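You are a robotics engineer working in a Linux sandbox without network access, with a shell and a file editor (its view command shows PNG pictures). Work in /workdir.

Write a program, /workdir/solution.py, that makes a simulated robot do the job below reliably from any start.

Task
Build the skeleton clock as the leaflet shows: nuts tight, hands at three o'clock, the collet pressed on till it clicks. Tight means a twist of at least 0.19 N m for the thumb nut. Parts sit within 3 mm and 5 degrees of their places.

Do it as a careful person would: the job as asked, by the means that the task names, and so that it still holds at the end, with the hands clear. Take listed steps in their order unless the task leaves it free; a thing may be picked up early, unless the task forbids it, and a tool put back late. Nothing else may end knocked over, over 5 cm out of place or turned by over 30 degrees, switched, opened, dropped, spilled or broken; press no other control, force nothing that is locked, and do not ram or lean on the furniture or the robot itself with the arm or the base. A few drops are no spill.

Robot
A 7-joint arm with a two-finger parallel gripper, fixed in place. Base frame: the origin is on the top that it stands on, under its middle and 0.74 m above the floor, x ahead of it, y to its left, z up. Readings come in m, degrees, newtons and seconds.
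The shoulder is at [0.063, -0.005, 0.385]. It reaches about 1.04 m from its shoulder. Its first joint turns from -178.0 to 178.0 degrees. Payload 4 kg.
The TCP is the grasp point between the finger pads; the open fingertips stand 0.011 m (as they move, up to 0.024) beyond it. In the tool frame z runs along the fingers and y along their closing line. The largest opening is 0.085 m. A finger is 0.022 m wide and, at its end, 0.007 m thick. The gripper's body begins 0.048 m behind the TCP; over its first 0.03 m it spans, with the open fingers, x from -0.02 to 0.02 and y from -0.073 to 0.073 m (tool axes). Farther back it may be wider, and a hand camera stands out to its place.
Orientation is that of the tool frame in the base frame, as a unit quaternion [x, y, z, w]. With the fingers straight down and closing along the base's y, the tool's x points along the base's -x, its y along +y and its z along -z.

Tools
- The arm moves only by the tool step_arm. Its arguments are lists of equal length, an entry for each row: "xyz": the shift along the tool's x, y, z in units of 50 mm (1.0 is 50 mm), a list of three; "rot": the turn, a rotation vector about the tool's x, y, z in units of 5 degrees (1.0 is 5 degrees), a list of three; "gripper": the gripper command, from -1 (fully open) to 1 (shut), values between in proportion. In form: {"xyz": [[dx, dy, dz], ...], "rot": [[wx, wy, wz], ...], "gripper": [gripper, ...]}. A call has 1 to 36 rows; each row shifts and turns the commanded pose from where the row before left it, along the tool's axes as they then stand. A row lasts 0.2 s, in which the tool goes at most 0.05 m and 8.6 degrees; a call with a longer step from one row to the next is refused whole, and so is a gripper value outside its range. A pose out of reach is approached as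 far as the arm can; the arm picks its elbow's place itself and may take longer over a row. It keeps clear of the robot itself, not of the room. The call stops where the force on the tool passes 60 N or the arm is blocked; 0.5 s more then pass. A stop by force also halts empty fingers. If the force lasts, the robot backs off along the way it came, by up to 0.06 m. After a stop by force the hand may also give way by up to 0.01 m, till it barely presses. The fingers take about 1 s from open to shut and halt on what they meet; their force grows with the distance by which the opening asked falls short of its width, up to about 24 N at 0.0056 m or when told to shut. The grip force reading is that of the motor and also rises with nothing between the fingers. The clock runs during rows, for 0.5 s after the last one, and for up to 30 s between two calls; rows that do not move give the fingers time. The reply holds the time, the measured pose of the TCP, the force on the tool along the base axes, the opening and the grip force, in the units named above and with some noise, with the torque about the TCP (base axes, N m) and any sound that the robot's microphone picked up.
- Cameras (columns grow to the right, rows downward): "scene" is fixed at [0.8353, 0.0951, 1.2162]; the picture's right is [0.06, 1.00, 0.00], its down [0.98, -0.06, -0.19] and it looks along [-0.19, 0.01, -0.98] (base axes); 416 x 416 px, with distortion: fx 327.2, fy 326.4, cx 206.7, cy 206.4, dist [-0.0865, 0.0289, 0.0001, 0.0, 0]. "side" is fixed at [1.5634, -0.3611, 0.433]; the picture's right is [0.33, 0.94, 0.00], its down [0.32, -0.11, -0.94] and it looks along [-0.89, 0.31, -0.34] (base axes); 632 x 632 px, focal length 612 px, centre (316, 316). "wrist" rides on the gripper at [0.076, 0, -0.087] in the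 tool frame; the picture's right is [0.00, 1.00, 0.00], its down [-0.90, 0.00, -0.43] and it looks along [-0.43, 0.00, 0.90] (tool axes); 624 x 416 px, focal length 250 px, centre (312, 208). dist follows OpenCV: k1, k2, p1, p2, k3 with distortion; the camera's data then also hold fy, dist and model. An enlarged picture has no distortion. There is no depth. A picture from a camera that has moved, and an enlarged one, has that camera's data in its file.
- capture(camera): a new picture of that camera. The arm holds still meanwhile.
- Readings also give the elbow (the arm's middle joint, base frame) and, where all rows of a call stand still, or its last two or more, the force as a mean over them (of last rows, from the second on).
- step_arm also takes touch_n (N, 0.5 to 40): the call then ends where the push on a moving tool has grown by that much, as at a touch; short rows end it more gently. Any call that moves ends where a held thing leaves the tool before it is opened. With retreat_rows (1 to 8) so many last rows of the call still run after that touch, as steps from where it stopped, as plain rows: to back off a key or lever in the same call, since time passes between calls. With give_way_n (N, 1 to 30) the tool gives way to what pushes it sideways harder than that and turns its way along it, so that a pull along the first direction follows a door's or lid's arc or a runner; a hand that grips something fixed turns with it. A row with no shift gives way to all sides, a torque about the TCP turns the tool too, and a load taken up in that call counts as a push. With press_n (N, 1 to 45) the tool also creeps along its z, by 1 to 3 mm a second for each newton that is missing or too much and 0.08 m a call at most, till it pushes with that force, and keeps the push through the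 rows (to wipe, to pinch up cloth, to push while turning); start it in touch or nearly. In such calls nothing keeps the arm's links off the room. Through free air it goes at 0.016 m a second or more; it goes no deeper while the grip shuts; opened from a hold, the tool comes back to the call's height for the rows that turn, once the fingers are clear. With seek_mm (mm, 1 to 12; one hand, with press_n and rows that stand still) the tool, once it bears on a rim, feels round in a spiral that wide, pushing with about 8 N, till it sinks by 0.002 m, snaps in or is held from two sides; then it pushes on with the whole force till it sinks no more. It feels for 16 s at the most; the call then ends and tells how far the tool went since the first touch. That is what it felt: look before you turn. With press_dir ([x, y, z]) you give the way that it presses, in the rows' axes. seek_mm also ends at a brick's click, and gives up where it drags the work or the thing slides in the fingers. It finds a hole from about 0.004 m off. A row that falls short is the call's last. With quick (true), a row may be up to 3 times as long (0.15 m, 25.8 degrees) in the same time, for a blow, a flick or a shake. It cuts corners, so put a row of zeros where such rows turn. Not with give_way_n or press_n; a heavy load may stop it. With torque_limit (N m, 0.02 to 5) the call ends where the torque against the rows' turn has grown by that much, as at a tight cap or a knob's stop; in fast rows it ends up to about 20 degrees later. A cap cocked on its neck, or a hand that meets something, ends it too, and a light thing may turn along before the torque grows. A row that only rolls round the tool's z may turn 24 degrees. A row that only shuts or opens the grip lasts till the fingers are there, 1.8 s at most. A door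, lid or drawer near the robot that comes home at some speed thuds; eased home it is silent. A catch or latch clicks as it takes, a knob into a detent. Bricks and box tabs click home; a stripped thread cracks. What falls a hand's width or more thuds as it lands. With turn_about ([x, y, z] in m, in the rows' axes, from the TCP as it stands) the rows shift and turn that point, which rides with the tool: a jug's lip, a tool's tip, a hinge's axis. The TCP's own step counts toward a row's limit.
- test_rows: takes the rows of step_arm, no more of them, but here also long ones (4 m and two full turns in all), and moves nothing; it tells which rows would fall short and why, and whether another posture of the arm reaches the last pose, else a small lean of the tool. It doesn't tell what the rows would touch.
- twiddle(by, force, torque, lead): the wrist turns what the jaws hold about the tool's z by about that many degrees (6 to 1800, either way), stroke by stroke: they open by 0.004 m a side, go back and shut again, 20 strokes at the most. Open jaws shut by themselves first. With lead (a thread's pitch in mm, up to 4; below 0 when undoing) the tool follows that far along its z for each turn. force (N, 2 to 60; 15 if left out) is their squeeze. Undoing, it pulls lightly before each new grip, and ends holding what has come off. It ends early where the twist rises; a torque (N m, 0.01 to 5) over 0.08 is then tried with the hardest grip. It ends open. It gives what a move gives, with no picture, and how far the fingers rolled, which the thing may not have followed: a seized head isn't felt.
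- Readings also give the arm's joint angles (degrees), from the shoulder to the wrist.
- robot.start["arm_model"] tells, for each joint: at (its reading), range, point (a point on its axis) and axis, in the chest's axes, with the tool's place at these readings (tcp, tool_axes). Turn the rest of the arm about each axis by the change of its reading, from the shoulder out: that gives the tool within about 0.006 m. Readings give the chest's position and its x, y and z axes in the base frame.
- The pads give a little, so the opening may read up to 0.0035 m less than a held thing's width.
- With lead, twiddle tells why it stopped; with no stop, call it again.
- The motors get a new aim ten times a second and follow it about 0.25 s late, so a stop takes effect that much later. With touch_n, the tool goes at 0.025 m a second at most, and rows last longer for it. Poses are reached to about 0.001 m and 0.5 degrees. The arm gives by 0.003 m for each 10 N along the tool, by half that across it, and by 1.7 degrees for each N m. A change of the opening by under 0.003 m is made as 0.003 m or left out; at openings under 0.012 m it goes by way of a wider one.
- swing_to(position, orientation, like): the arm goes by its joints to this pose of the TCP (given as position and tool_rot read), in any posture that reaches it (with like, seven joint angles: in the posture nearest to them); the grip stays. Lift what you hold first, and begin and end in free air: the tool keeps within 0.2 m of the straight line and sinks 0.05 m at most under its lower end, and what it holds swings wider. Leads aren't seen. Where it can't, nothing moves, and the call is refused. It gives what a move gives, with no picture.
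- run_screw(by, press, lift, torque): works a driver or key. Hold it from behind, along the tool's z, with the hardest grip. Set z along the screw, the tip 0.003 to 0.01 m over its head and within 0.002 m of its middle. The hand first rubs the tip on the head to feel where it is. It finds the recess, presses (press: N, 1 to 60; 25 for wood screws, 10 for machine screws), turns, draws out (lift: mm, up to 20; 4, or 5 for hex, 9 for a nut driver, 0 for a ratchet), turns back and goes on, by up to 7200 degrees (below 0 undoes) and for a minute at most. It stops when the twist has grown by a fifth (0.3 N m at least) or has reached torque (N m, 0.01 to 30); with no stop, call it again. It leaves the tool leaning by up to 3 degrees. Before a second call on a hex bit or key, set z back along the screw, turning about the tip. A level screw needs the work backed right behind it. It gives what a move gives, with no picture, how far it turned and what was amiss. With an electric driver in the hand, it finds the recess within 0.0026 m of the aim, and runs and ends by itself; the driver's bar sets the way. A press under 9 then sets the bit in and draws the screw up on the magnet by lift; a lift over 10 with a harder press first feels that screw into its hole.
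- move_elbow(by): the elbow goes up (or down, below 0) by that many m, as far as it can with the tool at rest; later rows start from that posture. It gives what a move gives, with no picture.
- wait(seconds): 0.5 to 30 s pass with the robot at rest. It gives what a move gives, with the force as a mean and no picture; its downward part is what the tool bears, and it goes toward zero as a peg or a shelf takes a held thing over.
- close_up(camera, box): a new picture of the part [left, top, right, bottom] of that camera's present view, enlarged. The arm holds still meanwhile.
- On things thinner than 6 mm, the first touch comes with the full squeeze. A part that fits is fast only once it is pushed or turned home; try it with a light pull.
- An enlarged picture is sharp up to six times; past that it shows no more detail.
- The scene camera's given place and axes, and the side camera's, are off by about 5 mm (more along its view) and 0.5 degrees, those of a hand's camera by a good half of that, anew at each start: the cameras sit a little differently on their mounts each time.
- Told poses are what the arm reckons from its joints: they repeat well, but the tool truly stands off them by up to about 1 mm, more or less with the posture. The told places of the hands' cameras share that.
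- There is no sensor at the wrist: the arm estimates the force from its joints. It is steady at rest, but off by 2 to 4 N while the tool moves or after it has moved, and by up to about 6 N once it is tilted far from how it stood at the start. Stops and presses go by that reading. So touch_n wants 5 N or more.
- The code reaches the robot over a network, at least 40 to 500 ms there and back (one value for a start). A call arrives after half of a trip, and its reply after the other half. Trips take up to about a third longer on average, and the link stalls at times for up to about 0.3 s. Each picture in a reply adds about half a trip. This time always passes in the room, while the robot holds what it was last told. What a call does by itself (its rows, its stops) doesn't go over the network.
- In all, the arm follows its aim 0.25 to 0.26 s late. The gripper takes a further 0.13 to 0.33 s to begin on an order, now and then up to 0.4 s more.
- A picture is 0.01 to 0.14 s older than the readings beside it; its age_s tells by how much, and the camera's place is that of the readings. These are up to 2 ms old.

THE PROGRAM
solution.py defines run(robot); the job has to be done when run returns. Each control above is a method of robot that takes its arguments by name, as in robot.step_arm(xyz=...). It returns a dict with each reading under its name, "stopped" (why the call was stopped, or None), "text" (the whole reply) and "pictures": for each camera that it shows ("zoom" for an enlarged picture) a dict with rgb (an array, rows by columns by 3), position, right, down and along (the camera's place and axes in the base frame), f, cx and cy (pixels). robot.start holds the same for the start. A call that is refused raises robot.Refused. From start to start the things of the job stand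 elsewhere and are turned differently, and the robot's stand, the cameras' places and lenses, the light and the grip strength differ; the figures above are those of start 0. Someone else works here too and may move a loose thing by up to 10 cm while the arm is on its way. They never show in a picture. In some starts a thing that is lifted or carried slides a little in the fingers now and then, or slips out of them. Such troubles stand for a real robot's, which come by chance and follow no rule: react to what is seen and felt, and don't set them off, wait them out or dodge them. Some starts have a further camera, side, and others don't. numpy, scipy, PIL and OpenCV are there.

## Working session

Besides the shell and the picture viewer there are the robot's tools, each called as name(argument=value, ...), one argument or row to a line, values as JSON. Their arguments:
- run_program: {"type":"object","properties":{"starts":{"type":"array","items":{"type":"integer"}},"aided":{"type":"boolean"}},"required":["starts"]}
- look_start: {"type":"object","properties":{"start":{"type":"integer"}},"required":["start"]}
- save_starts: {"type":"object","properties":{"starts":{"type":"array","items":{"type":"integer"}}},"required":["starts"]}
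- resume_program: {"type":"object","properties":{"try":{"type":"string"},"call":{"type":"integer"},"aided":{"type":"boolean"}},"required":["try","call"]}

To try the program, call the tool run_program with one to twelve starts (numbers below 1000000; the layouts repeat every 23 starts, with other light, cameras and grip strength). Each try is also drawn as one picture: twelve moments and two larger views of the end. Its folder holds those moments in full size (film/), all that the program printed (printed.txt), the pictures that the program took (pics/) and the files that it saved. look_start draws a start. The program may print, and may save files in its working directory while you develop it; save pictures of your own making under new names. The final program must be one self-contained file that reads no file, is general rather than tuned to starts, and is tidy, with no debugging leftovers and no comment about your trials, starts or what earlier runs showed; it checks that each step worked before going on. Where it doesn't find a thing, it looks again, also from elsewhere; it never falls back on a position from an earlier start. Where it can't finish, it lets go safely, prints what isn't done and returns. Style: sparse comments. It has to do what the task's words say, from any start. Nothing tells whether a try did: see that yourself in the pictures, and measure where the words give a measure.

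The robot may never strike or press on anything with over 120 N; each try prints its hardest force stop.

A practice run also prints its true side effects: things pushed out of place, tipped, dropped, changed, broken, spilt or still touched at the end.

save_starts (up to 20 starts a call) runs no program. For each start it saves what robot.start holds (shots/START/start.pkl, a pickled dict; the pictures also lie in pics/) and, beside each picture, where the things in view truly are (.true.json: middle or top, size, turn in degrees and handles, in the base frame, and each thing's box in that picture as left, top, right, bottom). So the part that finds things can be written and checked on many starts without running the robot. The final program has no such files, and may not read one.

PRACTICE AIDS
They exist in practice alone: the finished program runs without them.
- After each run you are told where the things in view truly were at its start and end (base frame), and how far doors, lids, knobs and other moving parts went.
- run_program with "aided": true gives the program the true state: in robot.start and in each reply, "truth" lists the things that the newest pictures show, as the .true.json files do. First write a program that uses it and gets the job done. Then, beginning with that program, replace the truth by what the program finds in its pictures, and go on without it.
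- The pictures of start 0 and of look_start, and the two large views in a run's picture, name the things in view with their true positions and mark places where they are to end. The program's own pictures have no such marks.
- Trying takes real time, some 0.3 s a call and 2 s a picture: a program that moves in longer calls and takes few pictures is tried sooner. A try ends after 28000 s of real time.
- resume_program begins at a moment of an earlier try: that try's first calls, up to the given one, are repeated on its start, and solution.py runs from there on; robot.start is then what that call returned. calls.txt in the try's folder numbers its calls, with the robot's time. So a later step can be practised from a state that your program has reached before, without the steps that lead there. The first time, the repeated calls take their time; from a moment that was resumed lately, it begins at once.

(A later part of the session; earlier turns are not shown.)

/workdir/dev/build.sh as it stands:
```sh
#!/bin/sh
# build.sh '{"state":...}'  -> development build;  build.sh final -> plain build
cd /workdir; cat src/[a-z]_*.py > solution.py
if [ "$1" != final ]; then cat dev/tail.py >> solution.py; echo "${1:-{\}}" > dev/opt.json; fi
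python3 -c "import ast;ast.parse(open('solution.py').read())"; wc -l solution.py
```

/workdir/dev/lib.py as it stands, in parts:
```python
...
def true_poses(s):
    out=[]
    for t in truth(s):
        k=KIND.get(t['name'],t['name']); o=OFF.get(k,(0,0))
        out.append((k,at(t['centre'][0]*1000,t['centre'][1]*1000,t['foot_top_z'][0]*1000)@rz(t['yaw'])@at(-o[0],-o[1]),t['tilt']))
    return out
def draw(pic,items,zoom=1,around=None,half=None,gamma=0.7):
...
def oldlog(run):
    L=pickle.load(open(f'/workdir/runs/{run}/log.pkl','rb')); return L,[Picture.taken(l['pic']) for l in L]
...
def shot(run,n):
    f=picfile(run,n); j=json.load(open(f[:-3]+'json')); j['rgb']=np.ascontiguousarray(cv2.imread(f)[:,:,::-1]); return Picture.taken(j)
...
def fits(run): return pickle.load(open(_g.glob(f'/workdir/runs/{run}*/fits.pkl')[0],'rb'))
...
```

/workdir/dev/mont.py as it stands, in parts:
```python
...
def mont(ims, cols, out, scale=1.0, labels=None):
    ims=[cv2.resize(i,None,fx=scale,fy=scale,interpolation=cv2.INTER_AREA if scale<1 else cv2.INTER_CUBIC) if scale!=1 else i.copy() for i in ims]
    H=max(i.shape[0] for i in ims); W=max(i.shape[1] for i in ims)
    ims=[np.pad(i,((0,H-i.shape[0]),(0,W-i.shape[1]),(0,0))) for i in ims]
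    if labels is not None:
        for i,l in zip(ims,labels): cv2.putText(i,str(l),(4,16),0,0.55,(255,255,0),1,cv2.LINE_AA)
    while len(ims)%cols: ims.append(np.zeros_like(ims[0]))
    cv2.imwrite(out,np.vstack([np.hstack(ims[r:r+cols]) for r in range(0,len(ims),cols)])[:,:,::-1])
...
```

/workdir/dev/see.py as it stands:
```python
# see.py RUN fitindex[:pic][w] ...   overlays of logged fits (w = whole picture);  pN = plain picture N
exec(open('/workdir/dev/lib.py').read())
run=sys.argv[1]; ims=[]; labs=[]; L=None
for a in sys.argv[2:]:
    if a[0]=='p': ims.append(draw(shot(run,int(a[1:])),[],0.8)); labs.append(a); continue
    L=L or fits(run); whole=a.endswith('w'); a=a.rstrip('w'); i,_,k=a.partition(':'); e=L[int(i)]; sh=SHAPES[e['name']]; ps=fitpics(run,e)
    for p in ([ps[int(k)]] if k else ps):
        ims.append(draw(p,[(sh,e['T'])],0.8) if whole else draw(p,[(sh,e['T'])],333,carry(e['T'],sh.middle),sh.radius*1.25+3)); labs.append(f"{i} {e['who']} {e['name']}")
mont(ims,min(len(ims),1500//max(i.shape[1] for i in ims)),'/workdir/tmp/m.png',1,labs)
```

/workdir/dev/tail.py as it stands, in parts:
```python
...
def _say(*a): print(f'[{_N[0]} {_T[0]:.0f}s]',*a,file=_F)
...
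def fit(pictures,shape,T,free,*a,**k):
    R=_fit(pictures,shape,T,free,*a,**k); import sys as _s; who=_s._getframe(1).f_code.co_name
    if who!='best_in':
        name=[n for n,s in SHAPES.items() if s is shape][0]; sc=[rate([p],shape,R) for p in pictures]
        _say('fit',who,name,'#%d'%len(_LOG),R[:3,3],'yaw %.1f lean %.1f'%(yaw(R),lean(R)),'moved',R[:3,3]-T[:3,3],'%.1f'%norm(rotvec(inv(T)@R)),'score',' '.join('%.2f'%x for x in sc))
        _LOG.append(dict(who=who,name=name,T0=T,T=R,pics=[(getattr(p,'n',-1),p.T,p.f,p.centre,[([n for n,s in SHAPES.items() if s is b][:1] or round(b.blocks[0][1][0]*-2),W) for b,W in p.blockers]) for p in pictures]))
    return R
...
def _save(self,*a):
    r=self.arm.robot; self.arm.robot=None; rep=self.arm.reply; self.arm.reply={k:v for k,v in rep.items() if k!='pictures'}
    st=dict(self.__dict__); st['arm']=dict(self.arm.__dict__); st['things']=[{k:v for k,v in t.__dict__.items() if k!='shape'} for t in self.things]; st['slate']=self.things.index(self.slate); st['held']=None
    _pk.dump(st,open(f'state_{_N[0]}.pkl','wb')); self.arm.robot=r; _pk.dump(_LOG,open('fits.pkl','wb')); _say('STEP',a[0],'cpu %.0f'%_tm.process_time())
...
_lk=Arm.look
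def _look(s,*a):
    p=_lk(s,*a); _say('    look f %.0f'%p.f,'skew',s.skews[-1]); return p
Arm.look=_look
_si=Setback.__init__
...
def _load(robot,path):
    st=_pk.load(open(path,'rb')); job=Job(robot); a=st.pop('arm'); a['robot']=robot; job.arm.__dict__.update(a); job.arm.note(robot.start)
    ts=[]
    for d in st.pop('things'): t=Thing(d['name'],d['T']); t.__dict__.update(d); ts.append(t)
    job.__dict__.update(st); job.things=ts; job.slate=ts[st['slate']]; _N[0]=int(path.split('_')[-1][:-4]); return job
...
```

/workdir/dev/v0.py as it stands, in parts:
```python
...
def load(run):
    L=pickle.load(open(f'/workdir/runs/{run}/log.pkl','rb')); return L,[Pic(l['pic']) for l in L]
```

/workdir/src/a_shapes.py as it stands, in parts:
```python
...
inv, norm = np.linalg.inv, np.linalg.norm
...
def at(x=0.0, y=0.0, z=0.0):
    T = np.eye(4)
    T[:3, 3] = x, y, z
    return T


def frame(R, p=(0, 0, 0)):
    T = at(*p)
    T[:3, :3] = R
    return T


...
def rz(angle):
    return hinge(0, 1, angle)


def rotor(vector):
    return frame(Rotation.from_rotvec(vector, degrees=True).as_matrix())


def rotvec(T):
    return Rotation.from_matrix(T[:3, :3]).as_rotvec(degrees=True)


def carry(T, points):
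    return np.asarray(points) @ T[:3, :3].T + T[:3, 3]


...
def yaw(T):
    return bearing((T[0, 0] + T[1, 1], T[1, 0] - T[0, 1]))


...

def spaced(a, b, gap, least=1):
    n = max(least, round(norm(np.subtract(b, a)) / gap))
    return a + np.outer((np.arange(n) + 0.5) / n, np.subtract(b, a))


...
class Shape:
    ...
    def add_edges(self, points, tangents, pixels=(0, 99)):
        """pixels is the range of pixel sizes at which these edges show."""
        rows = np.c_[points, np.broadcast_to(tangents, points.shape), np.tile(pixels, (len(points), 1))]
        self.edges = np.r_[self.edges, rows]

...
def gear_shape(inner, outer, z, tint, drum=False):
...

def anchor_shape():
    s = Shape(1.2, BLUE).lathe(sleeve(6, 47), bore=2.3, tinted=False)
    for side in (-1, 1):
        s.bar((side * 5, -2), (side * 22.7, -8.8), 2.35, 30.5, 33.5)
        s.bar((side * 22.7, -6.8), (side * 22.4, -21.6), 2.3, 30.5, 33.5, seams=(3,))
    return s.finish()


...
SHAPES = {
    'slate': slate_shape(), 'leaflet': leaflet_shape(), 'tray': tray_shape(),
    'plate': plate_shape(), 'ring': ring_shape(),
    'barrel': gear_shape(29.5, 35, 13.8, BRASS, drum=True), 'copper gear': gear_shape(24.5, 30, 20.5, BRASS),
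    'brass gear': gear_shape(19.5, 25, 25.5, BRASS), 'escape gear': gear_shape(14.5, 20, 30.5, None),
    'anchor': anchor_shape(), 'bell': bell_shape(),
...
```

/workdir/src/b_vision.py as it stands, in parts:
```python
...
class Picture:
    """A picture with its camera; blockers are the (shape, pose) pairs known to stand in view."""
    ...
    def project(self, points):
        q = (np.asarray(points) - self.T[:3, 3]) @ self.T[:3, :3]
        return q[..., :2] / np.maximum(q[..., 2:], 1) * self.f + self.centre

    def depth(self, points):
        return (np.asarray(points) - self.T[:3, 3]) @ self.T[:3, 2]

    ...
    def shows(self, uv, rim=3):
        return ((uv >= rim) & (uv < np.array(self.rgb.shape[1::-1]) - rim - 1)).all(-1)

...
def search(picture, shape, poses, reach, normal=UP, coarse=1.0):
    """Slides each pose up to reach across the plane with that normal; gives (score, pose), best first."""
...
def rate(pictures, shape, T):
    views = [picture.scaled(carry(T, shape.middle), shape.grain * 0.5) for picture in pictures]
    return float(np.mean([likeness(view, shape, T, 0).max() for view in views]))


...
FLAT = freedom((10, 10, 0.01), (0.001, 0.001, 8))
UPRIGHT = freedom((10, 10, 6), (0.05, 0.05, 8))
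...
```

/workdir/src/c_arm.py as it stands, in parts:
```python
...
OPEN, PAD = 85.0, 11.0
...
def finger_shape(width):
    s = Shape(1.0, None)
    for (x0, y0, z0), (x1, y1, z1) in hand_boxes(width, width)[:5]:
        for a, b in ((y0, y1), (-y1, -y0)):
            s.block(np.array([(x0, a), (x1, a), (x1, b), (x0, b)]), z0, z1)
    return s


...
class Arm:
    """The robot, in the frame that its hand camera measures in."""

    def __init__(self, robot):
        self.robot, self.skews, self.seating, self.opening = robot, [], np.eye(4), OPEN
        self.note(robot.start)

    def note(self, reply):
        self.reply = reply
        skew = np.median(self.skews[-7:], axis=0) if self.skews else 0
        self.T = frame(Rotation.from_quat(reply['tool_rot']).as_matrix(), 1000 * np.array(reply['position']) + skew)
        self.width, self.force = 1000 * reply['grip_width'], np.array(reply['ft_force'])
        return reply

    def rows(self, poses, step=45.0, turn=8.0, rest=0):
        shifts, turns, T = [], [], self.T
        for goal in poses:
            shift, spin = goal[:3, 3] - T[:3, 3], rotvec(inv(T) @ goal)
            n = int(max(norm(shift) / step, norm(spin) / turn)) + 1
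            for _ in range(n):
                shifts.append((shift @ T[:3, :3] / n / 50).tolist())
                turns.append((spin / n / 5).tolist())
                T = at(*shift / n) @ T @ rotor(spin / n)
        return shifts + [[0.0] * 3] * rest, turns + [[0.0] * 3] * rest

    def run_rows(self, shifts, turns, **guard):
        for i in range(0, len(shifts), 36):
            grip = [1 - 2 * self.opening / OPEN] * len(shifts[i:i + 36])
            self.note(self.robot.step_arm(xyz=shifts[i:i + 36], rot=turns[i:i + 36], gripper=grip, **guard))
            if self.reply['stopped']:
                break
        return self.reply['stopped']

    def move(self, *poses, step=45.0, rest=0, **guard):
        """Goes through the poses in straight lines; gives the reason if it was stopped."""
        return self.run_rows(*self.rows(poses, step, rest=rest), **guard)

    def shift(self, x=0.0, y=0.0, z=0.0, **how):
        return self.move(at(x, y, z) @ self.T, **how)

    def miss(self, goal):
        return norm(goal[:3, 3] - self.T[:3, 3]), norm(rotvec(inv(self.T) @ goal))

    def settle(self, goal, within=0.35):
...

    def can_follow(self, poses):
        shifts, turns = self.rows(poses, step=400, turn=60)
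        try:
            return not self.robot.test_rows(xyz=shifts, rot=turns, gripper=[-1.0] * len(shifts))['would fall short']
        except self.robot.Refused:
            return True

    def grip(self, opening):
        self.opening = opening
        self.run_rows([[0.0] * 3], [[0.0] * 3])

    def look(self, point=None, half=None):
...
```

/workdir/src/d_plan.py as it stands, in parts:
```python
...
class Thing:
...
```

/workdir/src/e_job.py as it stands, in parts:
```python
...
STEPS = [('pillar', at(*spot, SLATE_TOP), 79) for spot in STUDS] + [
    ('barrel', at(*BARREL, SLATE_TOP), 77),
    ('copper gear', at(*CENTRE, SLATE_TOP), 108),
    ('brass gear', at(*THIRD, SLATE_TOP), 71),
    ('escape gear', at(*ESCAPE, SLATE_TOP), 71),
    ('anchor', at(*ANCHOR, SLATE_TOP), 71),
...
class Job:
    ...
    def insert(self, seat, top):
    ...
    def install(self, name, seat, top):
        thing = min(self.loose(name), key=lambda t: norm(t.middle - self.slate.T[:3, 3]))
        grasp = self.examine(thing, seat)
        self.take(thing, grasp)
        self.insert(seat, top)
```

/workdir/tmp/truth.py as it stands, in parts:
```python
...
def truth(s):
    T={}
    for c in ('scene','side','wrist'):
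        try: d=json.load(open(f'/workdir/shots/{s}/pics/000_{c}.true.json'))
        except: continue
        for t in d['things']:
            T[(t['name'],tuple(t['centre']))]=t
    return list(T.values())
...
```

```bash
cd /workdir; ls runs/011_start17 runs/011_start17/film | head -50; head -c 9000 runs/011_start17/trace.txt; cat tmp/truth.py dev/mont.py; cat dev/t4.py
```

```text
runs/011_start17:
calls.txt
film
film.png
fits.pkl
pics
printed.txt
solution.py
state_114.pkl
state_135.pkl
state_157.pkl
state_182.pkl
state_20.pkl
state_43.pkl
state_65.pkl
state_89.pkl
trace.txt

runs/011_start17/film:
00_0s.png
01_51s.png
02_71s.png
03_84s.png
04_101s.png
05_124s.png
06_150s.png
07_177s.png
08_207s.png
09_232s.png
10_274s.png
11_308s.png
[1 1s]     step_arm 1  [261.7 378.2 379.9] F [ 0.3 -0.4 -0.4] w 40.3 [ 60  18  -3  90   1  72 117]  
[2 9s]     step_arm 36  [243.7 154.2 450.6] F [-0.2 -1.1 -0.4] w 40.3 [ 51 -10   9 107   2  83  -2]  
[3 10s]     step_arm 2  [243.7 154.3 450.5] F [-0.2 -1.1 -0.4] w 40.3 [ 51 -10   9 107   2  83  -2]  
[12 10s] survey 23s leaflet:1.06 slate:1.05 tray:1.02 tray:1.01 ring:1.22 plate:1.02 minute hand:1.02 barrel:0.93 anchor:0.94 hour hand:1.01 copper gear:0.87 pillar:0.90 brass gear:0.85 pillar:0.86 pillar:0.86 nut:0.99 nut:0.99 nut:0.99 pillar:0.79 nut:0.92 collet:0.93 bell:0.50
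[13 43s]     step_arm 32  [486.7  71.6 219.5] F [ 0.5 -0.3 -0.7] w 40.3 [ 26  31  25 106 -18  47 -63]  
[14 43s] ['stopped', 'text', '1.43 times; it has an f, cx and cy of its own', 'pictures']
[14 43s]     look f 358 skew [ 1.  -0.2  0.3]
[14 43s] fit calibrate slate #0 [520.1  63.9   0. ] yaw 135.4 lean 0.0 moved [0.4 0.4 0. ] 0.3 score 0.93
[15 47s]     step_arm 16  [430.9  33.6 189.5] F [ 0.6 -1.6  0.2] w 40.3 [  6  23   2 130  -3  16   3]  
[16 47s]     look f 334 skew [ 0.7 -0.1  0.1]
[16 47s] fit calibrate slate #1 [524.1  65.7   0. ] yaw 135.4 lean 0.0 moved [-0.2  1.4  0. ] 0.0 score 0.92
[17 52s]     step_arm 16  [493.3   6.7 219.9] F [-0.3 -0.7 -1.1] w 40.3 [-12  31 -18 104  13  46  68]  
[18 52s]     look f 359 skew [ 0.9 -0.2 -0. ]
[18 52s] fit calibrate slate #2 [524.2  70.2   0. ] yaw 135.3 lean 0.0 moved [-0.2  2.5  0. ] 0.1 score 0.94
[19 56s]     step_arm 17  [521.3  42.5 261.2] F [ 0.8 -0.8 -0.7] w 40.3 [ 6 40  1 79  0 77  1]  
[20 56s]     look f 407 skew [ 0.9 -0.3  0. ]
[20 56s] fit calibrate slate #3 [524.9  65.1   0. ] yaw 135.4 lean 0.0 moved [0.1 1.5 0. ] 0.1 score 1.04
[20 56s] fit calibrate slate #4 [520.9  67.8   0.1] yaw 136.1 lean 0.1 moved [-4.   2.6  0.1] 0.7 score 0.94 0.93 0.95 1.04
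[20 56s] seating [-1.6  0.8  1.9] [-3.1  1.2 -7.6]
[20 56s] STEP pillar cpu 25
[20 56s] grasp 0.1s cost 0.1 [ -7.9 605.9  55.7   0.    0. ] -> [ -4.9 441.8  62.6  -1.9   0.1] hold at [ -0.  -0. -14.] 
[21 60s]     step_arm 11  [656.6   2.4 142.3] F [ 0.4 -1.   0.1] w 60.4 [ 2 54  4 72 -4 55 -6]  
[22 60s]     look f 566 skew [ 0.7 -0.4  0.3]
[22 60s] fit refresh tray #5 [ 672.3 -163.2   -0. ] yaw 135.6 lean 0.0 moved [-0.1 -2.4 -0. ] 0.0 score 0.65
[22 60s] fit refresh pillar #6 [669.7 -89.7   9. ] yaw 0.0 lean 0.0 moved [-0.6 -0.3 -0. ] 0.0 score 0.91
[22 60s] fit refresh pillar #7 [708.  -97.8   9. ] yaw 0.0 lean 0.0 moved [-0.6 -1.2 -0. ] 0.0 score 0.88
[22 60s] fit refresh nut #8 [731.5 -67.2   9. ] yaw -0.0 lean 0.0 moved [ 1.7 -0.7  0. ] 0.0 score 1.02
[22 60s] fit refresh nut #9 [ 624.1 -119.3    9. ] yaw 0.0 lean 0.0 moved [ 0.3  0.1 -0. ] 0.0 score 0.93
[22 60s] fit refresh nut #10 [621.4 -64.8   9. ] yaw 0.0 lean 0.0 moved [-0.5 -0.3 -0. ] 0.0 score 0.93
[22 60s] grasp 0.0s cost 0.3 [ -8.4 616.3  55.7  -0.    0. ] -> [ -4.9 441.8  62.6  -2.4   0.1] hold at [  0.  -0. -14.] 
[23 63s]     step_arm 8  [669.  -89.3 106.2] F [ 0.5 -0.2 -0.3] w 36.1 [-7 59  3 67 -4 54  2]  
[24 63s]     look f 854 skew [ 0.8 -0.2 -0. ]
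[24 63s] fit triangulate pillar #11 [669.8 -89.7   9.2] yaw -0.0 lean 0.1 moved [ 0.3 -0.2 -1. ] 0.1 score 0.92 0.86
[24 63s] fit triangulate pillar #12 [669.7 -89.7   8.9] yaw -0.0 lean 0.0 moved [-0.  -0.  -0.3] 0.0 score 0.91 0.85
[24 63s] grasp 0.1s cost 0.1 [ -8.4 616.3  55.6  -0.    0. ] -> [ -4.9 441.8  62.6  -2.4   0.1] hold at [  0.  -0. -14.] 
[25 65s]     step_arm 3  [668.3 -89.   87.2] F [ 0.2 -1.  -0.1] w 23.2 [-7 61  3 67 -4 52  3]  
[26 66s]     step_arm 3  [669.5 -89.7  88. ] F [-0.2 -0.8 -0.3] w 23.2 [-7 61  4 67 -4 52  2]  
[27 68s]     step_arm 3  [668.6 -89.6  87.9] F [ 0.2 -0.7  0.4] w 23.2 [-7 61  3 67 -4 52  3]  
[28 70s]     step_arm 8 {'touch_n': 9} [668.8 -89.8  55.1] F [-0.1 -1.1  1.7] w 23.2 [-7 64  3 67 -4 49  3]  
[29 71s]     step_arm 1  [668.9 -89.6  55.4] F [ 0.1 -0.4  1.9] w 15.2 [-7 64  3 67 -4 49  3]  
[30 72s]     step_arm 3  [669.2 -90.4  77.2] F [ 0.4 -1.  -0.9] w 15.2 [-7 62  3 67 -4 51  3]  
[31 76s]     step_arm 12  [498.9 -36.9 174.6] F [ 0.3 -0.3 -1. ] w 15.2 [ -3  35   3 106  -3  39   0]  
[32 76s]     look f 250 skew [ 1.  -0.4 -0.3]
[32 76s] fit gauge pillar #13 [499.  -37.7 129. ] yaw 1.4 lean 0.5 moved [-1.  -0.3  1.2] 0.8 score 0.86
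[32 76s] fit track_slate slate #14 [520.2  67.8  -0.2] yaw 136.2 lean 0.1 moved [-0.8  0.  -0.3] 0.1 score 0.86
[33 78s]     step_arm 7  [499.1 -36.1 129.3] F [ 0.  -0.6  0. ] w 15.2 [ -3  40   2 108  -3  31   0]  
[34 78s]     look f 501 skew [ 1.1 -0.3 -0.5]
[35 78s]     look f 250 skew [ 1.1 -0.3 -0.4]
[35 78s] fit gauge pillar #15 [499.4 -36.8  83.4] yaw 0.9 lean 0.2 moved [-0.2  0.1 -0.1] 0.2 score 0.86
[35 78s] fit track_slate slate #16 [520.3  67.1   0.3] yaw 136.2 lean 0.1 moved [ 0.2 -0.7  0.5] 0.0 score 0.87 0.70 0.00
[36 80s]     step_arm 3  [499.1 -36.9 128.3] F [ 0.  -0.6 -0.4] w 15.2 [ -3  40   3 108  -3  30   0]  
[37 81s]     step_arm 3  [499.2 -37.1 126.9] F [-0.4 -0.3 -0.3] w 15.2 [ -3  40   2 108  -3  30   0]  
[38 82s]     step_arm 3  [499.2 -37.  128. ] F [-0.5 -0.8 -0.5] w 15.2 [ -3  40   2 108  -3  30   1]  
[39 84s]     step_arm 3  [499.  -38.  127.7] F [ 0.  -0.7 -0.2] w 15.2 [ -3  40   3 108  -3  31   0]  
[40 88s]     step_arm 18 {'touch_n': 8} [499.8 -37.8  62. ] F [-1.7  0.   5.5] w 15.2 [ -3  49   2 108  -3  22   1]  
[40 88s] release at [-58.5  90.6  16.4]
[41 90s]     step_arm 1  [499.7 -37.8  62. ] F [-0.6 -0.4  0.5] w 22.8 [ -3  49   2 108  -3  22   1]  
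[42 92s]     step_arm 7  [500.3 -38.8 112. ] F [0.2 0.3 0.1] w 22.8 [ -3  42   3 108  -3  29   0]  
[43 92s]     look f 808 skew [ 1.  -0.4 -0.4]
[43 92s] fit insert pillar #17 [500.1 -39.1  16.7] yaw 1.3 lean 0.3 moved [ 0.2 -0.2  0.2] 0.1 score 0.93
[43 92s] seated ('pillar', array([-58.9,  90.6,  16.6]), np.float64(-134.9))
[43 92s] STEP pillar cpu 26
[43 92s] grasp 0.1s cost 0.5 [ -8.6 655.4  55.7 -15.    0. ] -> [  6.8 358.5  62.8 -14.2   0.1] hold at [  0.  -0. -14.] 
[44 95s]     step_arm 11  [ 658.1 -168.7  142.5] F [ 0.  -2.2  0.3] w 59.7 [-13  57   7  64  -7  59  -4]  
[45 95s]     look f 562 skew [ 0.9 -0.5  0. ]
[45 95s] fit refresh tray #18 [ 673.4 -167.7   -0. ] yaw 135.7 lean 0.0 moved [ 3.1  0.3 -0. ] 0.0 score 0.78
[45 95s] fit refresh pillar #19 [705.8 -97.5   9. ] yaw 0.0 lean 0.0 moved [-0.3  0.1 -0. ] 0.0 score 0.95
[45 95s] fit refresh nut #20 [728.8 -66.5   9. ] yaw -0.0 lean 0.0 moved [ 0.1 -0.2 -0. ] 0.0 score 0.87
[45 95s] grasp 0.0s cost 0.5 [ -8.6 653.1  55.7 -15.    0. ] -> [  6.8 358.5  62.8 -14.2   0.1] hold at [  0.  -0. -14.] 
[46 98s]     step_arm 8  [706.1 -97.1 106.5] F [0.9 0.  0.5] w 35.7 [ -6  64   7  55  -7  61 -11]  
[47 98s]     look f 854 skew [ 1.2 -0.2  0. ]
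[47 98s] fit triangulate pillar #21 [706.1 -97.8   8.1] yaw 0.0 lean 0.3 moved [ 0.  -0.3  0.2] 0.3 score 0.89 0.93
[47 98s] fit triangulate pillar #22 [706.  -97.7   8.3] yaw 0.0 lean 0.0 moved [-0.1  0.1  0.2] 0.0 score 0.90 0.92
[47 98s] grasp 0.0s cost 0.6 [ -8.6 653.4  55.  -15.    0. ] -> [  6.8 358.5  62.8 -14.2   0.1] hold at [  0.  -0. -14.] 
[48 100s]     step_arm 3  [704.5 -97.7  87. ] F [-0.1 -0.1 -1. ] w 22.8 [ -6  65   7  56  -8  59 -11]  
[49 101s]     step_arm 3  [705.2 -97.7  87.2] F [-0.6 -0.3 -0.6] w 22.8 [ -6  66   7  56  -8  59 -11]  
[50 103s]     step_arm 8 {'touch_n': 9} [704.9 -97.4  55.6] F [ 0.8 -0.5 -0.8] w 22.8 [ -6  68   7  56  -8  56 -11]  
[51 104s]     step_arm 1  [705.  -97.3  55.9] F [ 0.9  0.1 -0.6] w 15.2 [ -6  68   7  56  -8  56 -11]  
[52 106s]     step_arm 3  [705.2 -96.9  77.3] F [ 0.1 -0.7 -1.4] w 15.2 [ -6  66   7  56  -8  58 -11]  
[53 110s]     step_arm 17  [414.5  41.1 175.2] F [ 1.   0.3 -1. ] w 15.2 [  8  28   2 122  -3  30 -11]  
[54 110s]     look f 250 skew [ 1.1 -0.4 -0.5]
[54 110s] fit gauge pillar #23 [415.3  40.4 127.3] yaw 16.3 lean 0.6 moved [-0.5 -0.4 -0.1] 0.7 score 0.80
[54 110s] fit track_slate slate #24 [521.3  68.3  -0.1] yaw 136.1 lean 0.1 moved [ 1.   1.3 -0.4] 0.0 score 0.91
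[55 112s]     step_arm 6  [415.8  44.2 131.2] F [ 0.1 -0.4 -0.5] w 15.2 [ 10  34   3 124  -3  22 -12]  
[56 112s]     look f 518 skew [ 0.8 -0.3 -0.2]
[57 112s]     look f 250 skew [ 0.8 -0.4 -0.2]
[57 112s] fit gauge pillar #25 [417.   43.1  83.9] yaw 16.3 lean 0.0 moved [0.2 0.1 0.4] 0.0 score 0.85
[57 112s] fit track_slate slate #26 [521.2  68.1  -0.3] yaw 136.1 lean 0.2 moved [-0.1 -0.2 -0.1] 0.0 score 0.91 0.83 0.00
[58 114s]     step_arm 3  [415.6  44.1 129. ] F [-0.1 -0.1 -0.2] w 15.2 [ 10  35   3 124  -3  21 -12]  
[59 115s]     step_arm 3  [416.   45.1 128.9] F [-0.5 -0.6 -0.6] w 15.2 [  9  35   2 124  -3  21 -11]  
[60 117s]     step_arm 3  [414.7  44.  128.8] F [-0.5 -0.5 -0.7] w 15.2 [  9  35   3 124  -3  21 -12]  
[61 118s]     step_arm 3  [415.5  43.9 128.5] F [-0.5 -0.9 -1. ] w 15.2 [  9  35   3 124  -3  21 -12]  
[62 122s]     step_arm 18 {'touch_n': 8} [415.9  43.9  62.3] F [-0.4 -0.6  1.5] w 15.2 [  8  45   1 124  -4  11 -11] stopped in row 18: the force on the tool changed by as much as was asked; the commandedimport json,glob,numpy as np
def truth(s):
    T={}
    for c in ('scene','side','wrist'):
        try: d=json.load(open(f'/workdir/shots/{s}/pics/000_{c}.true.json'))
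        except: continue
        for t in d['things']:
            T[(t['name'],tuple(t['centre']))]=t
    return list(T.values())
if __name__=='__main__':
    import collections
    A=collections.defaultdict(list)
    for s in range(40):
        for t in truth(s): A[t['name']].append((s,t))
    for n,l in A.items():
        print(n,len(l),set(tuple(t['size']) for s,t in l),collections.Counter((tuple(t['foot_top_z']),t['tilt']) for s,t in l))
        r=[np.hypot(*t['centre'][:2]) for s,t in l]; print('   r',min(r),max(r), 'keys', set(k for s,t in l for k in t))
    for s in list(range(40)):
        b=[t for t in truth(s) if t['name']=='slate clock back'][0]
        print(s,b['centre'],b['yaw'],[ (t['name'],t['tilt']) for t in truth(s) if t['tilt']], len(truth(s)))
import cv2, numpy as np, pickle, sys
def mont(ims, cols, out, scale=1.0, labels=None):
    ims=[cv2.resize(i,None,fx=scale,fy=scale,interpolation=cv2.INTER_AREA if scale<1 else cv2.INTER_CUBIC) if scale!=1 else i.copy() for i in ims]
    H=max(i.shape[0] for i in ims); W=max(i.shape[1] for i in ims)
    ims=[np.pad(i,((0,H-i.shape[0]),(0,W-i.shape[1]),(0,0))) for i in ims]
    if labels is not None:
        for i,l in zip(ims,labels): cv2.putText(i,str(l),(4,16),0,0.55,(255,255,0),1,cv2.LINE_AA)
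    while len(ims)%cols: ims.append(np.zeros_like(ims[0]))
    cv2.imwrite(out,np.vstack([np.hstack(ims[r:r+cols]) for r in range(0,len(ims),cols)])[:,:,::-1])
if __name__=='__main__':
    L=pickle.load(open(sys.argv[1]+'/log.pkl','rb')); idx=eval(sys.argv[2]); cols=int(sys.argv[3]); sc=float(sys.argv[4]) if len(sys.argv)>4 else 1
    mont([L[i]['pic']['rgb'] for i in idx],cols,'/workdir/tmp/m.png',sc,[f"{i} {L[i]['tag']}" for i in idx])
exec(open('/workdir/dev/lib.py').read())
st=int(sys.argv[1]); L,P=oldlog(f'009_start{st}')
W=stitched(P[1:10]); TP=true_poses(st); F=[]
def rep(f,t0):
    for sc,n,T in f:
        c=[norm(T[:2,3]-t[:2,3]) for k,t,_ in TP if k==n]
        print(f'{n}:{sc:.2f}/{min(c) if c else -1:.0f}',end=' ')
    F.extend(f); print('t %.1f'%(time.time()-t0))
t0=time.time(); f=discover(W,['slate','leaflet'],(450,0),700,0.4); rep(f,t0)
S=[T for _,n,T in f if n=='slate'][0]; c=S[:2,3]
t0=time.time(); W2=stitched(P[1:10]); keep_to_table(W2,S); rep(discover(W2,['tray','tray'],c,500,0.4),t0); keep_to_table(W,S)
t0=time.time(); rep(discover(W,['plate','ring'],c,650,0.4),t0)
names=['barrel','copper gear','brass gear','escape gear','anchor','bell','hour hand','minute hand','collet']+['pillar']*4+['nut']*4
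t0=time.time(); rep(discover(W,names,c,700,0.4),t0)

im=draw(W,[(SHAPES[n],T) for _,n,T in F],1.0); im[W.claimed]//=2
for sc,n,T in F: cv2.putText(im,f'{n} {sc:.2f}',tuple((W.project(T[:3,3])).astype(int)+(12,-8)),0,0.45,(255,255,0),1,cv2.LINE_AA)
cv2.imwrite('tmp/m.png',im[:,:,::-1])
```

View /workdir/start0/pics/000_side.png

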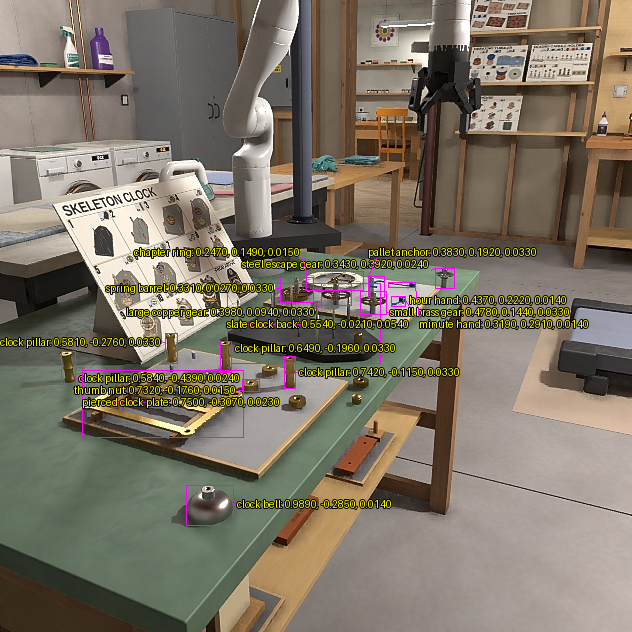

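View /workdir/start0/pics/000_scene.png

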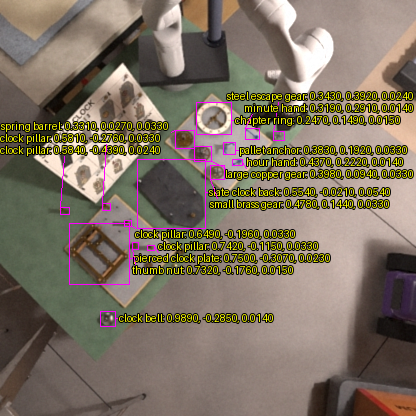

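```bash
cd /workdir; python3 - <<'E'
import re
p='src/c_arm.py'; s=open(p).read()
old=s[s.index("    def __init__(self, robot):"):s.index("    def can_follow")]
new='''    def __init__(self, robot):
        self.robot, self.skews, self.seating, self.opening = robot, [], np.eye(4), OPEN
        self.note(robot.start)

    def note(self, reply):
        self.reply = reply
        skew = np.median(self.skews[-9:], axis=0) if self.skews else 0
        self.T = frame(Rotation.from_quat(reply['tool_rot']).as_matrix(), 1000 * np.array(reply['position']) + skew)
        self.aim, self.width = self.T, 1000 * reply['grip_width']
        return reply

    def rows(self, poses, step=45.0, turn=8.0, rest=0):
        shifts, turns, T = [], [], self.aim
        for goal in poses:
            shift, spin = goal[:3, 3] - T[:3, 3], rotvec(inv(T) @ goal)
            n = int(max(norm(shift) / step, norm(spin) / turn)) + 1
            for _ in range(n):
                shifts.append((shift @ T[:3, :3] / n / 50).tolist())
                turns.append((spin / n / 5).tolist())
                T = at(*shift / n) @ T @ rotor(spin / n)
        return shifts + [[0.0] * 3] * rest, turns + [[0.0] * 3] * rest

    def move(self, *poses, step=45.0, turn=8.0, rest=0, **guard):
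        """Goes through the poses in straight lines; gives the reason if it was stopped."""
        shifts, turns = self.rows(poses, step, turn, rest)
        for i in range(0, len(shifts), 36):
            grip = [1 - 2 * self.opening / OPEN] * len(shifts[i:i + 36])
            self.note(self.robot.step_arm(xyz=shifts[i:i + 36], rot=turns[i:i + 36], gripper=grip, **guard))
            if self.reply['stopped']:
                return self.reply['stopped']
        if max(self.miss(poses[-1])) < 2.5:
            self.aim = midway(self.T, poses[-1])

    def shift(self, x=0.0, y=0.0, z=0.0, **how):
        return self.move(at(x, y, z) @ self.aim, **how)

    def miss(self, goal):
        return norm(goal[:3, 3] - self.T[:3, 3]), norm(rotvec(inv(self.T) @ goal))

    def settle(self, goal, within=0.4):
        for _ in range(4):
            distance, angle = self.miss(goal)
            if distance < within and angle < 0.35:
                break
            self.move(goal, step=15, rest=2)

'''
s=s.replace(old,new)
s=s.replace("        self.run_rows([[0.0] * 3], [[0.0] * 3])\n","        self.shift()\n")
open(p,'w').write(s)
p='src/a_shapes.py'; s=open(p).read()
s=s.replace('''def spaced(a''','''def midway(A, B):
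    return at(*(B[:3, 3] - A[:3, 3]) / 2) @ A @ rotor(rotvec(inv(A) @ B) / 2)


def spaced(a''')
open(p,'w').write(s)
E
cat > dev/s1.py <<'E'
job=_load(robot,'/workdir/runs/011_start17/state_182.pkl'); arm=job.arm
import sys; sys.path.insert(0,'/workdir/tmp')
from truth import truth
t=[t for t in truth(17) if 'escape' in t['name']][0]
job.things.append(Thing('escape gear',at(t['centre'][0]*1000,t['centre'][1]*1000,t['foot_top_z'][0]*1000)))
for step in STEPS[7:11]: job.install(*step)
_save(job,'nut')
E
dev/build.sh '{"script":"/workdir/dev/s1.py"}'; sed -i 's/exec(open(_OPT\[.script.\]).read(),{\*\*globals(),.robot.:robot})/exec(open(_OPT["script"]).read(),{**globals(),"robot":robot})/' dev/tail.py; grep -c . runs/011_start17/calls.txt; tail -3 runs/011_start17/calls.txt
```

```text
1299 solution.py
182
180 305.3 s step_arm
181 307.2 s step_arm
182 307.4 s close_up
```

resume_program(
  try="011_start17",
  call=182,
)

```text
start 17: the program ran to its end; ended at 316 s after 4 calls; force stops 0; side effects: none; picture: runs/012_start17/film.png
truly, at the start (base frame, m): slate clock back middle [0.494, 0.042, 0.054], turned 136.0 degrees; clock pillar middle [0.489, -0.203, 0.033], turned -171.0 degrees; clock pillar middle [0.705, -0.097, 0.033], turned -138.0 degrees; clock pillar middle [0.537, -0.187, 0.033], turned -175.0 degrees; clock pillar middle [0.667, -0.088, 0.033], turned 142.0 degrees; spring barrel middle [0.265, 0.101, 0.033], turned 131.0 degrees; large copper gear middle [0.337, 0.164, 0.033], turned 131.0 degrees; small brass gear middle [0.411, 0.215, 0.033], turned 131.0 degrees; steel escape gear middle [0.32, 0.421, 0.033], turned -11.0 degrees; pallet anchor middle [0.307, 0.31, 0.033], turned 117.0 degrees; pierced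 clock plate middle [0.68, -0.237, 0.023], turned 135.0 degrees; clock bell middle [0.815, -0.146, 0.023], turned 135.0 degrees; chapter ring middle [0.172, 0.246, 0.015], turned -8.0 degrees; hour hand middle [0.372, 0.334, 0.014], turned 132.0 degrees; minute hand middle [0.271, 0.365, 0.014], turned 131.0 degrees; thumb nut middle [0.621, -0.117, 0.015], turned 121.0 degrees
truly, at the end (base frame, m): slate clock back middle [0.494, 0.042, 0.054], turned 136.0 degrees; clock pillar middle [0.534, 0.166, 0.04], turned -110.0 degrees; clock pillar middle [0.415, 0.044, 0.04], turned -122.0 degrees; clock pillar middle [0.617, 0.085, 0.04], turned -159.0 degrees; clock pillar middle [0.498, -0.038, 0.04], turned 143.0 degrees; spring barrel middle [0.55, 0.1, 0.04], turned 135.0 degrees; large copper gear middle [0.519, 0.068, 0.04], turned 64.0 degrees; small brass gear middle [0.48, 0.063, 0.04], turned 135.0 degrees; steel escape gear middle [0.32, 0.421, 0.033], turned -11.0 degrees; pallet anchor middle [0.307, 0.31, 0.033], turned 117.0 degrees; pierced clock plate middle [0.68, -0.237, 0.023], turned 135.0 degrees; clock bell middle [0.815, -0.146, 0.023], turned 135.0 degrees; chapter ring middle [0.172, 0.246, 0.015], turned -8.0 degrees; hour hand middle [0.372, 0.334, 0.014], turned 132.0 degrees; minute hand middle [0.271, 0.365, 0.014], turned 131.0 degrees; thumb nut middle [0.621, -0.117, 0.015], turned 121.0 degrees
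 File "solution.py", line 1141, in examine
    self.triangulate(thing, [first, second])
    ~~~~~~~~~~~~~~~~^^^^^^^^^^^^^^^^^^^^^^^^
  File "solution.py", line 1110, in triangulate
    raise Setback(f'the views of the {thing.name} disagree')
<run_path>.Setback: the views of the escape gear disagree
```

```bash
cd /workdir; cut -c1-200 runs/012_start17/trace.txt | head -14; ls runs/012_start17/pics | tail -5; python3 dev/see.py 012 2 3 
```

```text
[182 0s] STEP escape gear cpu 1
[182 0s] grasp 0.7s cost 5.7 [ 58.3 494.8  69.2   0.    0. ] -> [  3.8 424.5  76.   46.5   0.1] hold at [-0.   0.  -4.5] 
[183 312s]     step_arm 15  [383.6 363.9 140.5] F [ 1.8 -0.8  0.7] w 60.0 [ 42  44 -10  97  11  40   0]  
[184 312s]     look f 558 skew [ 1.  -0.4 -0.4]
[184 312s] fit refresh tray #0 [290.8 234.8  -0. ] yaw 131.8 lean 0.0 moved [ 0.6 -4.  -0. ] 0.0 score 0.93
[184 312s] fit refresh minute hand #1 [294.1 381.9   9. ] yaw 131.7 lean 0.0 moved [-0.4  0.1 -0. ] 0.8 score 1.19
[184 312s] fit refresh escape gear #2 [322.  420.2   9. ] yaw 62.9 lean 0.0 moved [ 0.1  0.3 -0. ] 1.2 score 0.49
[184 312s] grasp 0.5s cost 6.0 [ 58.1 495.2  69.2   0.    0. ] -> [  3.8 424.5  76.   55.4   0.1] hold at [ 0.  -0.  -4.5] 
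[185 315s]     step_arm 8  [321.2 420.4 105.3] F [-0.1  0.3 -0.1] w 31.9 [53 48 -9 96 11 37 -9]  
[186 315s]     look f 868 skew [ 0.8 -0.1 -0.1]
[186 315s] fit triangulate escape gear #3 [322.1 420.4   8.5] yaw 61.5 lean 0.1 moved [1.  0.2 1.6] 1.5 score 0.50 0.34
[186 315s] fit triangulate escape gear #4 [322.1 420.4   8.5] yaw 61.6 lean 0.0 moved [-0. -0. -0.] 0.1 score 0.49 0.34
[186 315s] SETBACK the views of the escape gear disagree
[186 315s] Traceback (most recent call last):
213_zoom.png
215_zoom.json
215_zoom.png
217_zoom.json
217_zoom.pngTraceback (most recent call last):
  File "<string>", line 39, in fitpics
  File "<string>", line 30, in shot
  File "<string>", line 28, in picfile
IndexError: list index out of range

During handling of the above exception, another exception occurred:

Traceback (most recent call last):
  File "/workdir/dev/see.py", line 6, in <module>
    L=L or fits(run); whole=a.endswith('w'); a=a.rstrip('w'); i,_,k=a.partition(':'); e=L[int(i)]; sh=SHAPES[e['name']]; ps=fitpics(run,e)
                                                                                                                            ~~~~~~~^^^^^^^
  File "<string>", line 40, in fitpics
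  File "<string>", line 30, in shot
  File "<string>", line 28, in picfile
IndexError: list index out of range
```

```bash
cd /workdir; ls runs/012_start17/pics | tr '\n' ' '; cat runs/012_start17/calls.txt | tail -5; ls runs/011_start17/pics | head -40 | tr '\n' ' '; du -sh runs; df -h . | tail -1
```

```text
213_zoom.json 213_zoom.png 215_zoom.json 215_zoom.png 217_zoom.json 217_zoom.png 182 307.4 s close_up
183 311.9 s step_arm
184 312.1 s close_up
185 315.1 s step_arm
186 315.3 s close_up
000_scene.json 000_scene.png 000_side.json 000_side.png 000_wrist.json 000_wrist.png 005_zoom.json 005_zoom.png 006_zoom.json 006_zoom.png 007_zoom.json 007_zoom.png 008_zoom.json 008_zoom.png 009_zoom.json 009_zoom.png 010_zoom.json 010_zoom.png 011_zoom.json 011_zoom.png 012_zoom.json 012_zoom.png 013_zoom.json 013_zoom.png 016_zoom.json 016_zoom.png 018_zoom.json 018_zoom.png 021_zoom.json 021_zoom.png 023_zoom.json 023_zoom.png 026_zoom.json 026_zoom.png 028_zoom.json 028_zoom.png 038_zoom.json 038_zoom.png 041_zoom.json 041_zoom.png 236M	runs
/dev/vda        252G  1.8G   80G   3% /
```

```bash
cd /workdir; python3 - <<'E'
p='dev/tail.py'; s=open(p).read()
s=s.replace("""    p=_lk(s,*a); _say('    look f %.0f'%p.f,'skew',s.skews[-1]); return p
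Arm.look=_look""","""    p=_lk(s,*a); _keep(p); _say('    look p%d f %.0f'%(p.n,p.f)); return p
Arm.look=_look
def _keep(p): p.n=_N[0]; _pk.dump((p.rgb,p.f,p.centre,p.T),open(f'v{p.n}.pkl','wb'))
_ov=Arm.overview
def _overview(s,*a):
    p=_ov(s,*a); _keep(p); _say('overview p%d'%p.n); return p
Arm.overview=_overview""")
open(p,'w').write(s)
p='dev/lib.py'; s=open(p).read()
s+='''
def pic(run,n):
    return Picture(*pickle.load(open(_g.glob(f'/workdir/runs/{run}*/v{n}.pkl')[0],'rb')))
def fitpics(run,e):
    out=[]
    for n,T,f,c,bl in e['pics']:
        p=pic(run,n); p.T=T; p.blockers=[(SHAPES[b[0]] if isinstance(b,list) else finger_shape(abs(b)),W) for b,W in bl]; out.append(p)
    return out
'''
open(p,'w').write(s)
p='dev/see.py'; s=open(p).read()
s=s.replace("draw(shot(run,int(a[1:])),[],0.8)","draw(pic(run,int(a[1:])),[],0.8)")
open(p,'w').write(s)
E
cat > tmp/x.py <<'E'
exec(open('/workdir/dev/lib.py').read())
L=fits('012'); sh=SHAPES['escape gear']; ims=[]
for n,(i,k) in zip((215,217),((3,0),(3,1))):
    p=shot('012',n); p.T=L[i]['pics'][k][1]
    ims+= [draw(p,[],500,carry(L[i]['T'],sh.middle),40),draw(p,[(sh,L[i]['T'])],500,carry(L[i]['T'],sh.middle),40)]
mont(ims,2,'tmp/m.png')
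E
python3 tmp/x.py
```

```text
(no output)
```

View /workdir/tmp/m.png

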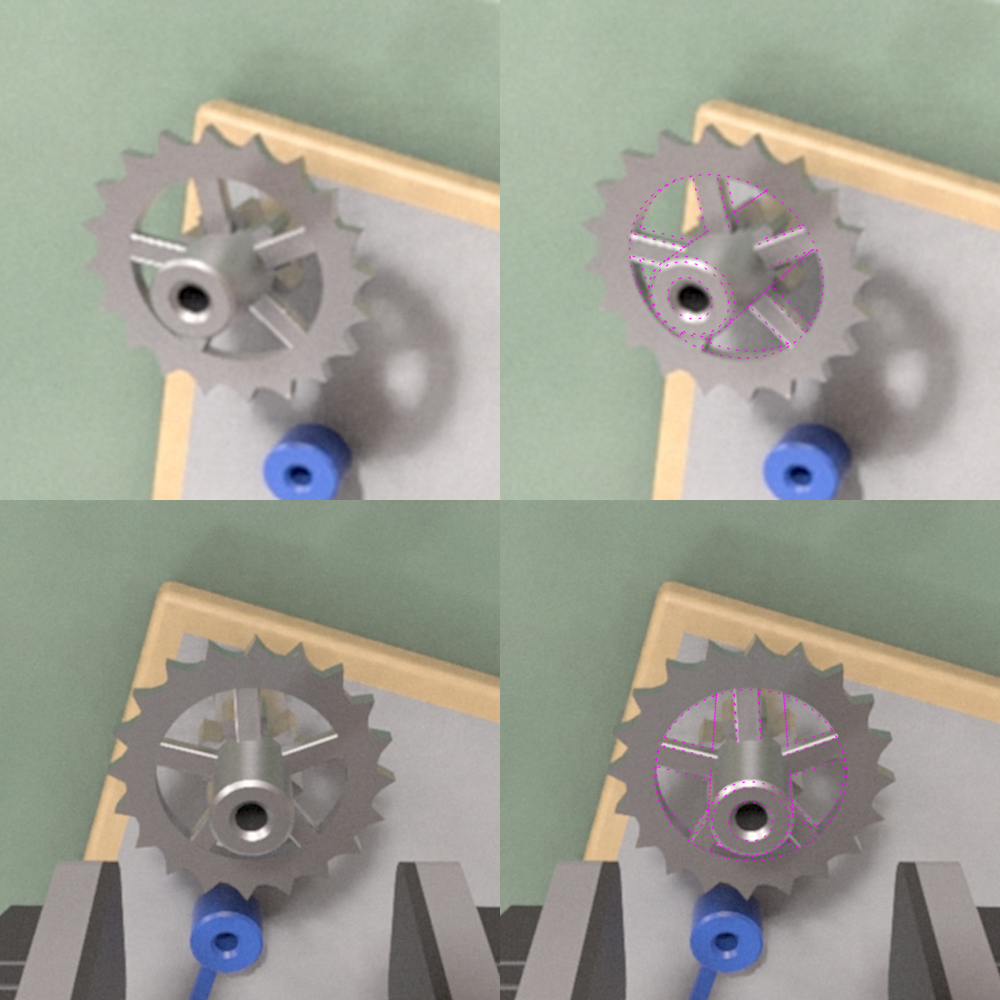

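```bash
cd /workdir; cat >> dev/lib.py <<'E'
def rect(p,T,half,k=12):
    g=(np.indices((2*half*k,)*2).transpose(2,1,0)+.5)/k-half; g[...,1]*=-1
    uv=p.project(carry(T,np.dstack([g,0*g[...,0]]).reshape(-1,3))).reshape(*g.shape)
    return cv2.remap(p.rgb,np.float32(uv),None,cv2.INTER_CUBIC)
E
cat > tmp/x.py <<'E'
exec(open('/workdir/dev/lib.py').read())
L=fits('012'); sh=SHAPES['escape gear']; ims=[]
for n,(i,k) in zip((215,217),((4,0),(4,1))):
    p=shot('012',n); p.T=L[i]['pics'][k][1]
    im=rect(p,L[i]['T']@at(z=33.5),26,12)
    pol=cv2.warpPolar(im,(312,1440),(311.5,311.5),312,cv2.INTER_CUBIC)[::-1].transpose(1,0,2)[::-1][:200].copy()
    for r in (14,16,18,20,22): cv2.line(pol,(0,312-r*12),(40,312-r*12),(255,0,0))
    for a in range(0,360,18): cv2.line(pol,(a*4,0),(a*4,25),(255,0,0))
    ims.append(pol)
mont(ims,1,'tmp/m.png')
E
python3 tmp/x.py
```

```text
(no output)
```

View /workdir/tmp/m.png

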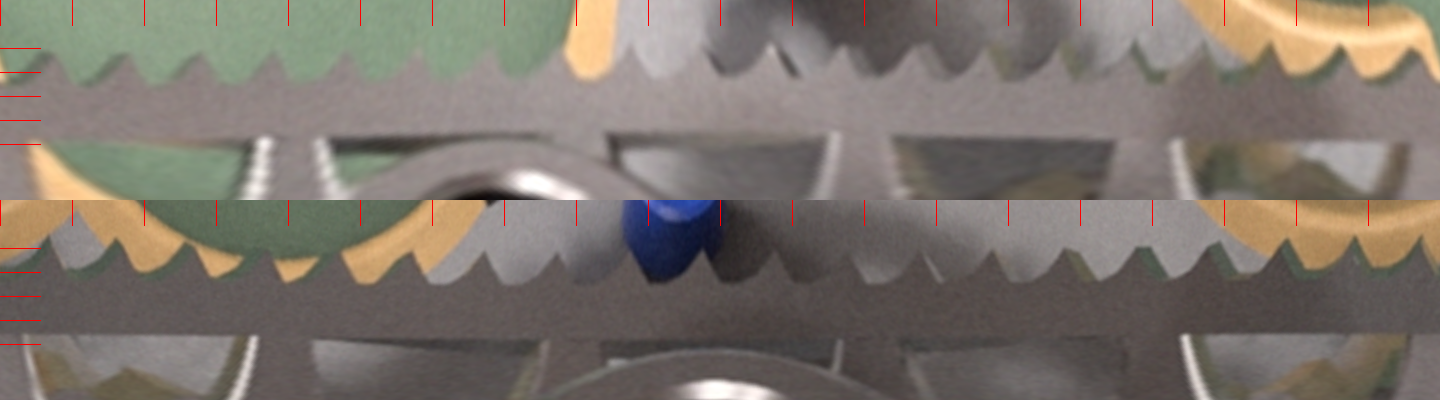

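```bash
cd /workdir; python3 - <<'E'
p='src/a_shapes.py'; s=open(p).read()
s=s.replace('''def anchor_shape():''','''def escape_shape():
    s = gear_shape(14.6, 20, 30.5, None)
    tooth = [(16, 19.5), (23, 19.6), (30, 22), (34, 19.5)]
    for angle in range(0, 360, 18):
        corners = [carry(rz(angle + a), (r, 0, 33.8)) for a, r in tooth]
        for a, b in zip(corners, corners[1:]):
            s.add_edges(spaced(a, b, s.pitch), (b - a) / norm(b - a), (0, 0.7))
    return s


def anchor_shape():''')
s=s.replace("gear_shape(14.5, 20, 30.5, None)","escape_shape()")
open(p,'w').write(s)
E
cat > tmp/x.py <<'E'
exec(open('/workdir/dev/lib.py').read())
L=fits('012'); sh=SHAPES['escape gear']; ims=[]; ps=[]
for n,(i,k) in zip((215,217),((3,0),(3,1))):
    p=shot('012',n); p.T=L[i]['pics'][k][1]; ps.append(p)
T=fit(ps,sh,L[3]['T'],UPRIGHT,0.6); print(T[:3,3],yaw(T),[rate([p],sh,T) for p in ps])
for p in ps: ims+= [draw(p,[(sh,T)],370,carry(T,sh.middle),35)]
sh=SHAPES['bell']
for st in (13,14):
    L,P=oldlog(f'009_start{st}'); Tb=[T for k,T,_ in true_poses(st) if k=='bell'][0]
    c=[(p.f/p.depth(Tb[:3,3]),i) for i,p in enumerate(P) if p.depth(Tb[:3,3])>30 and p.shows(p.project(Tb[:3,3]),40)]
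    print(sorted(c)[-3:])
    for _,i in sorted(c)[-3:]:
        p=P[i]; T=fit([p],sh,search(p,sh,[Tb],12)[0][1],FLAT); print(rate([p],sh,T)); ims.append(draw(p,[(sh,T)],370,carry(T,sh.middle),40))
mont(ims,4,'tmp/m.png')
E
python3 tmp/x.py
```

```text
[322.11 420.26   8.08] 62.91131388346974 [0.48350411653518677, 0.33251720666885376]
[(np.float64(0.2742434383762513), 0), (np.float64(0.6262507680111039), 10), (np.float64(0.8606106765317176), 5)]
0.3838185667991638
0.588944673538208
0.6206121444702148
[(np.float64(0.3033581432521196), 0), (np.float64(0.8490210125917577), 10), (np.float64(0.9165540775153259), 4)]
0.7267867922782898
0.6096156239509583
0.5671984553337097
```

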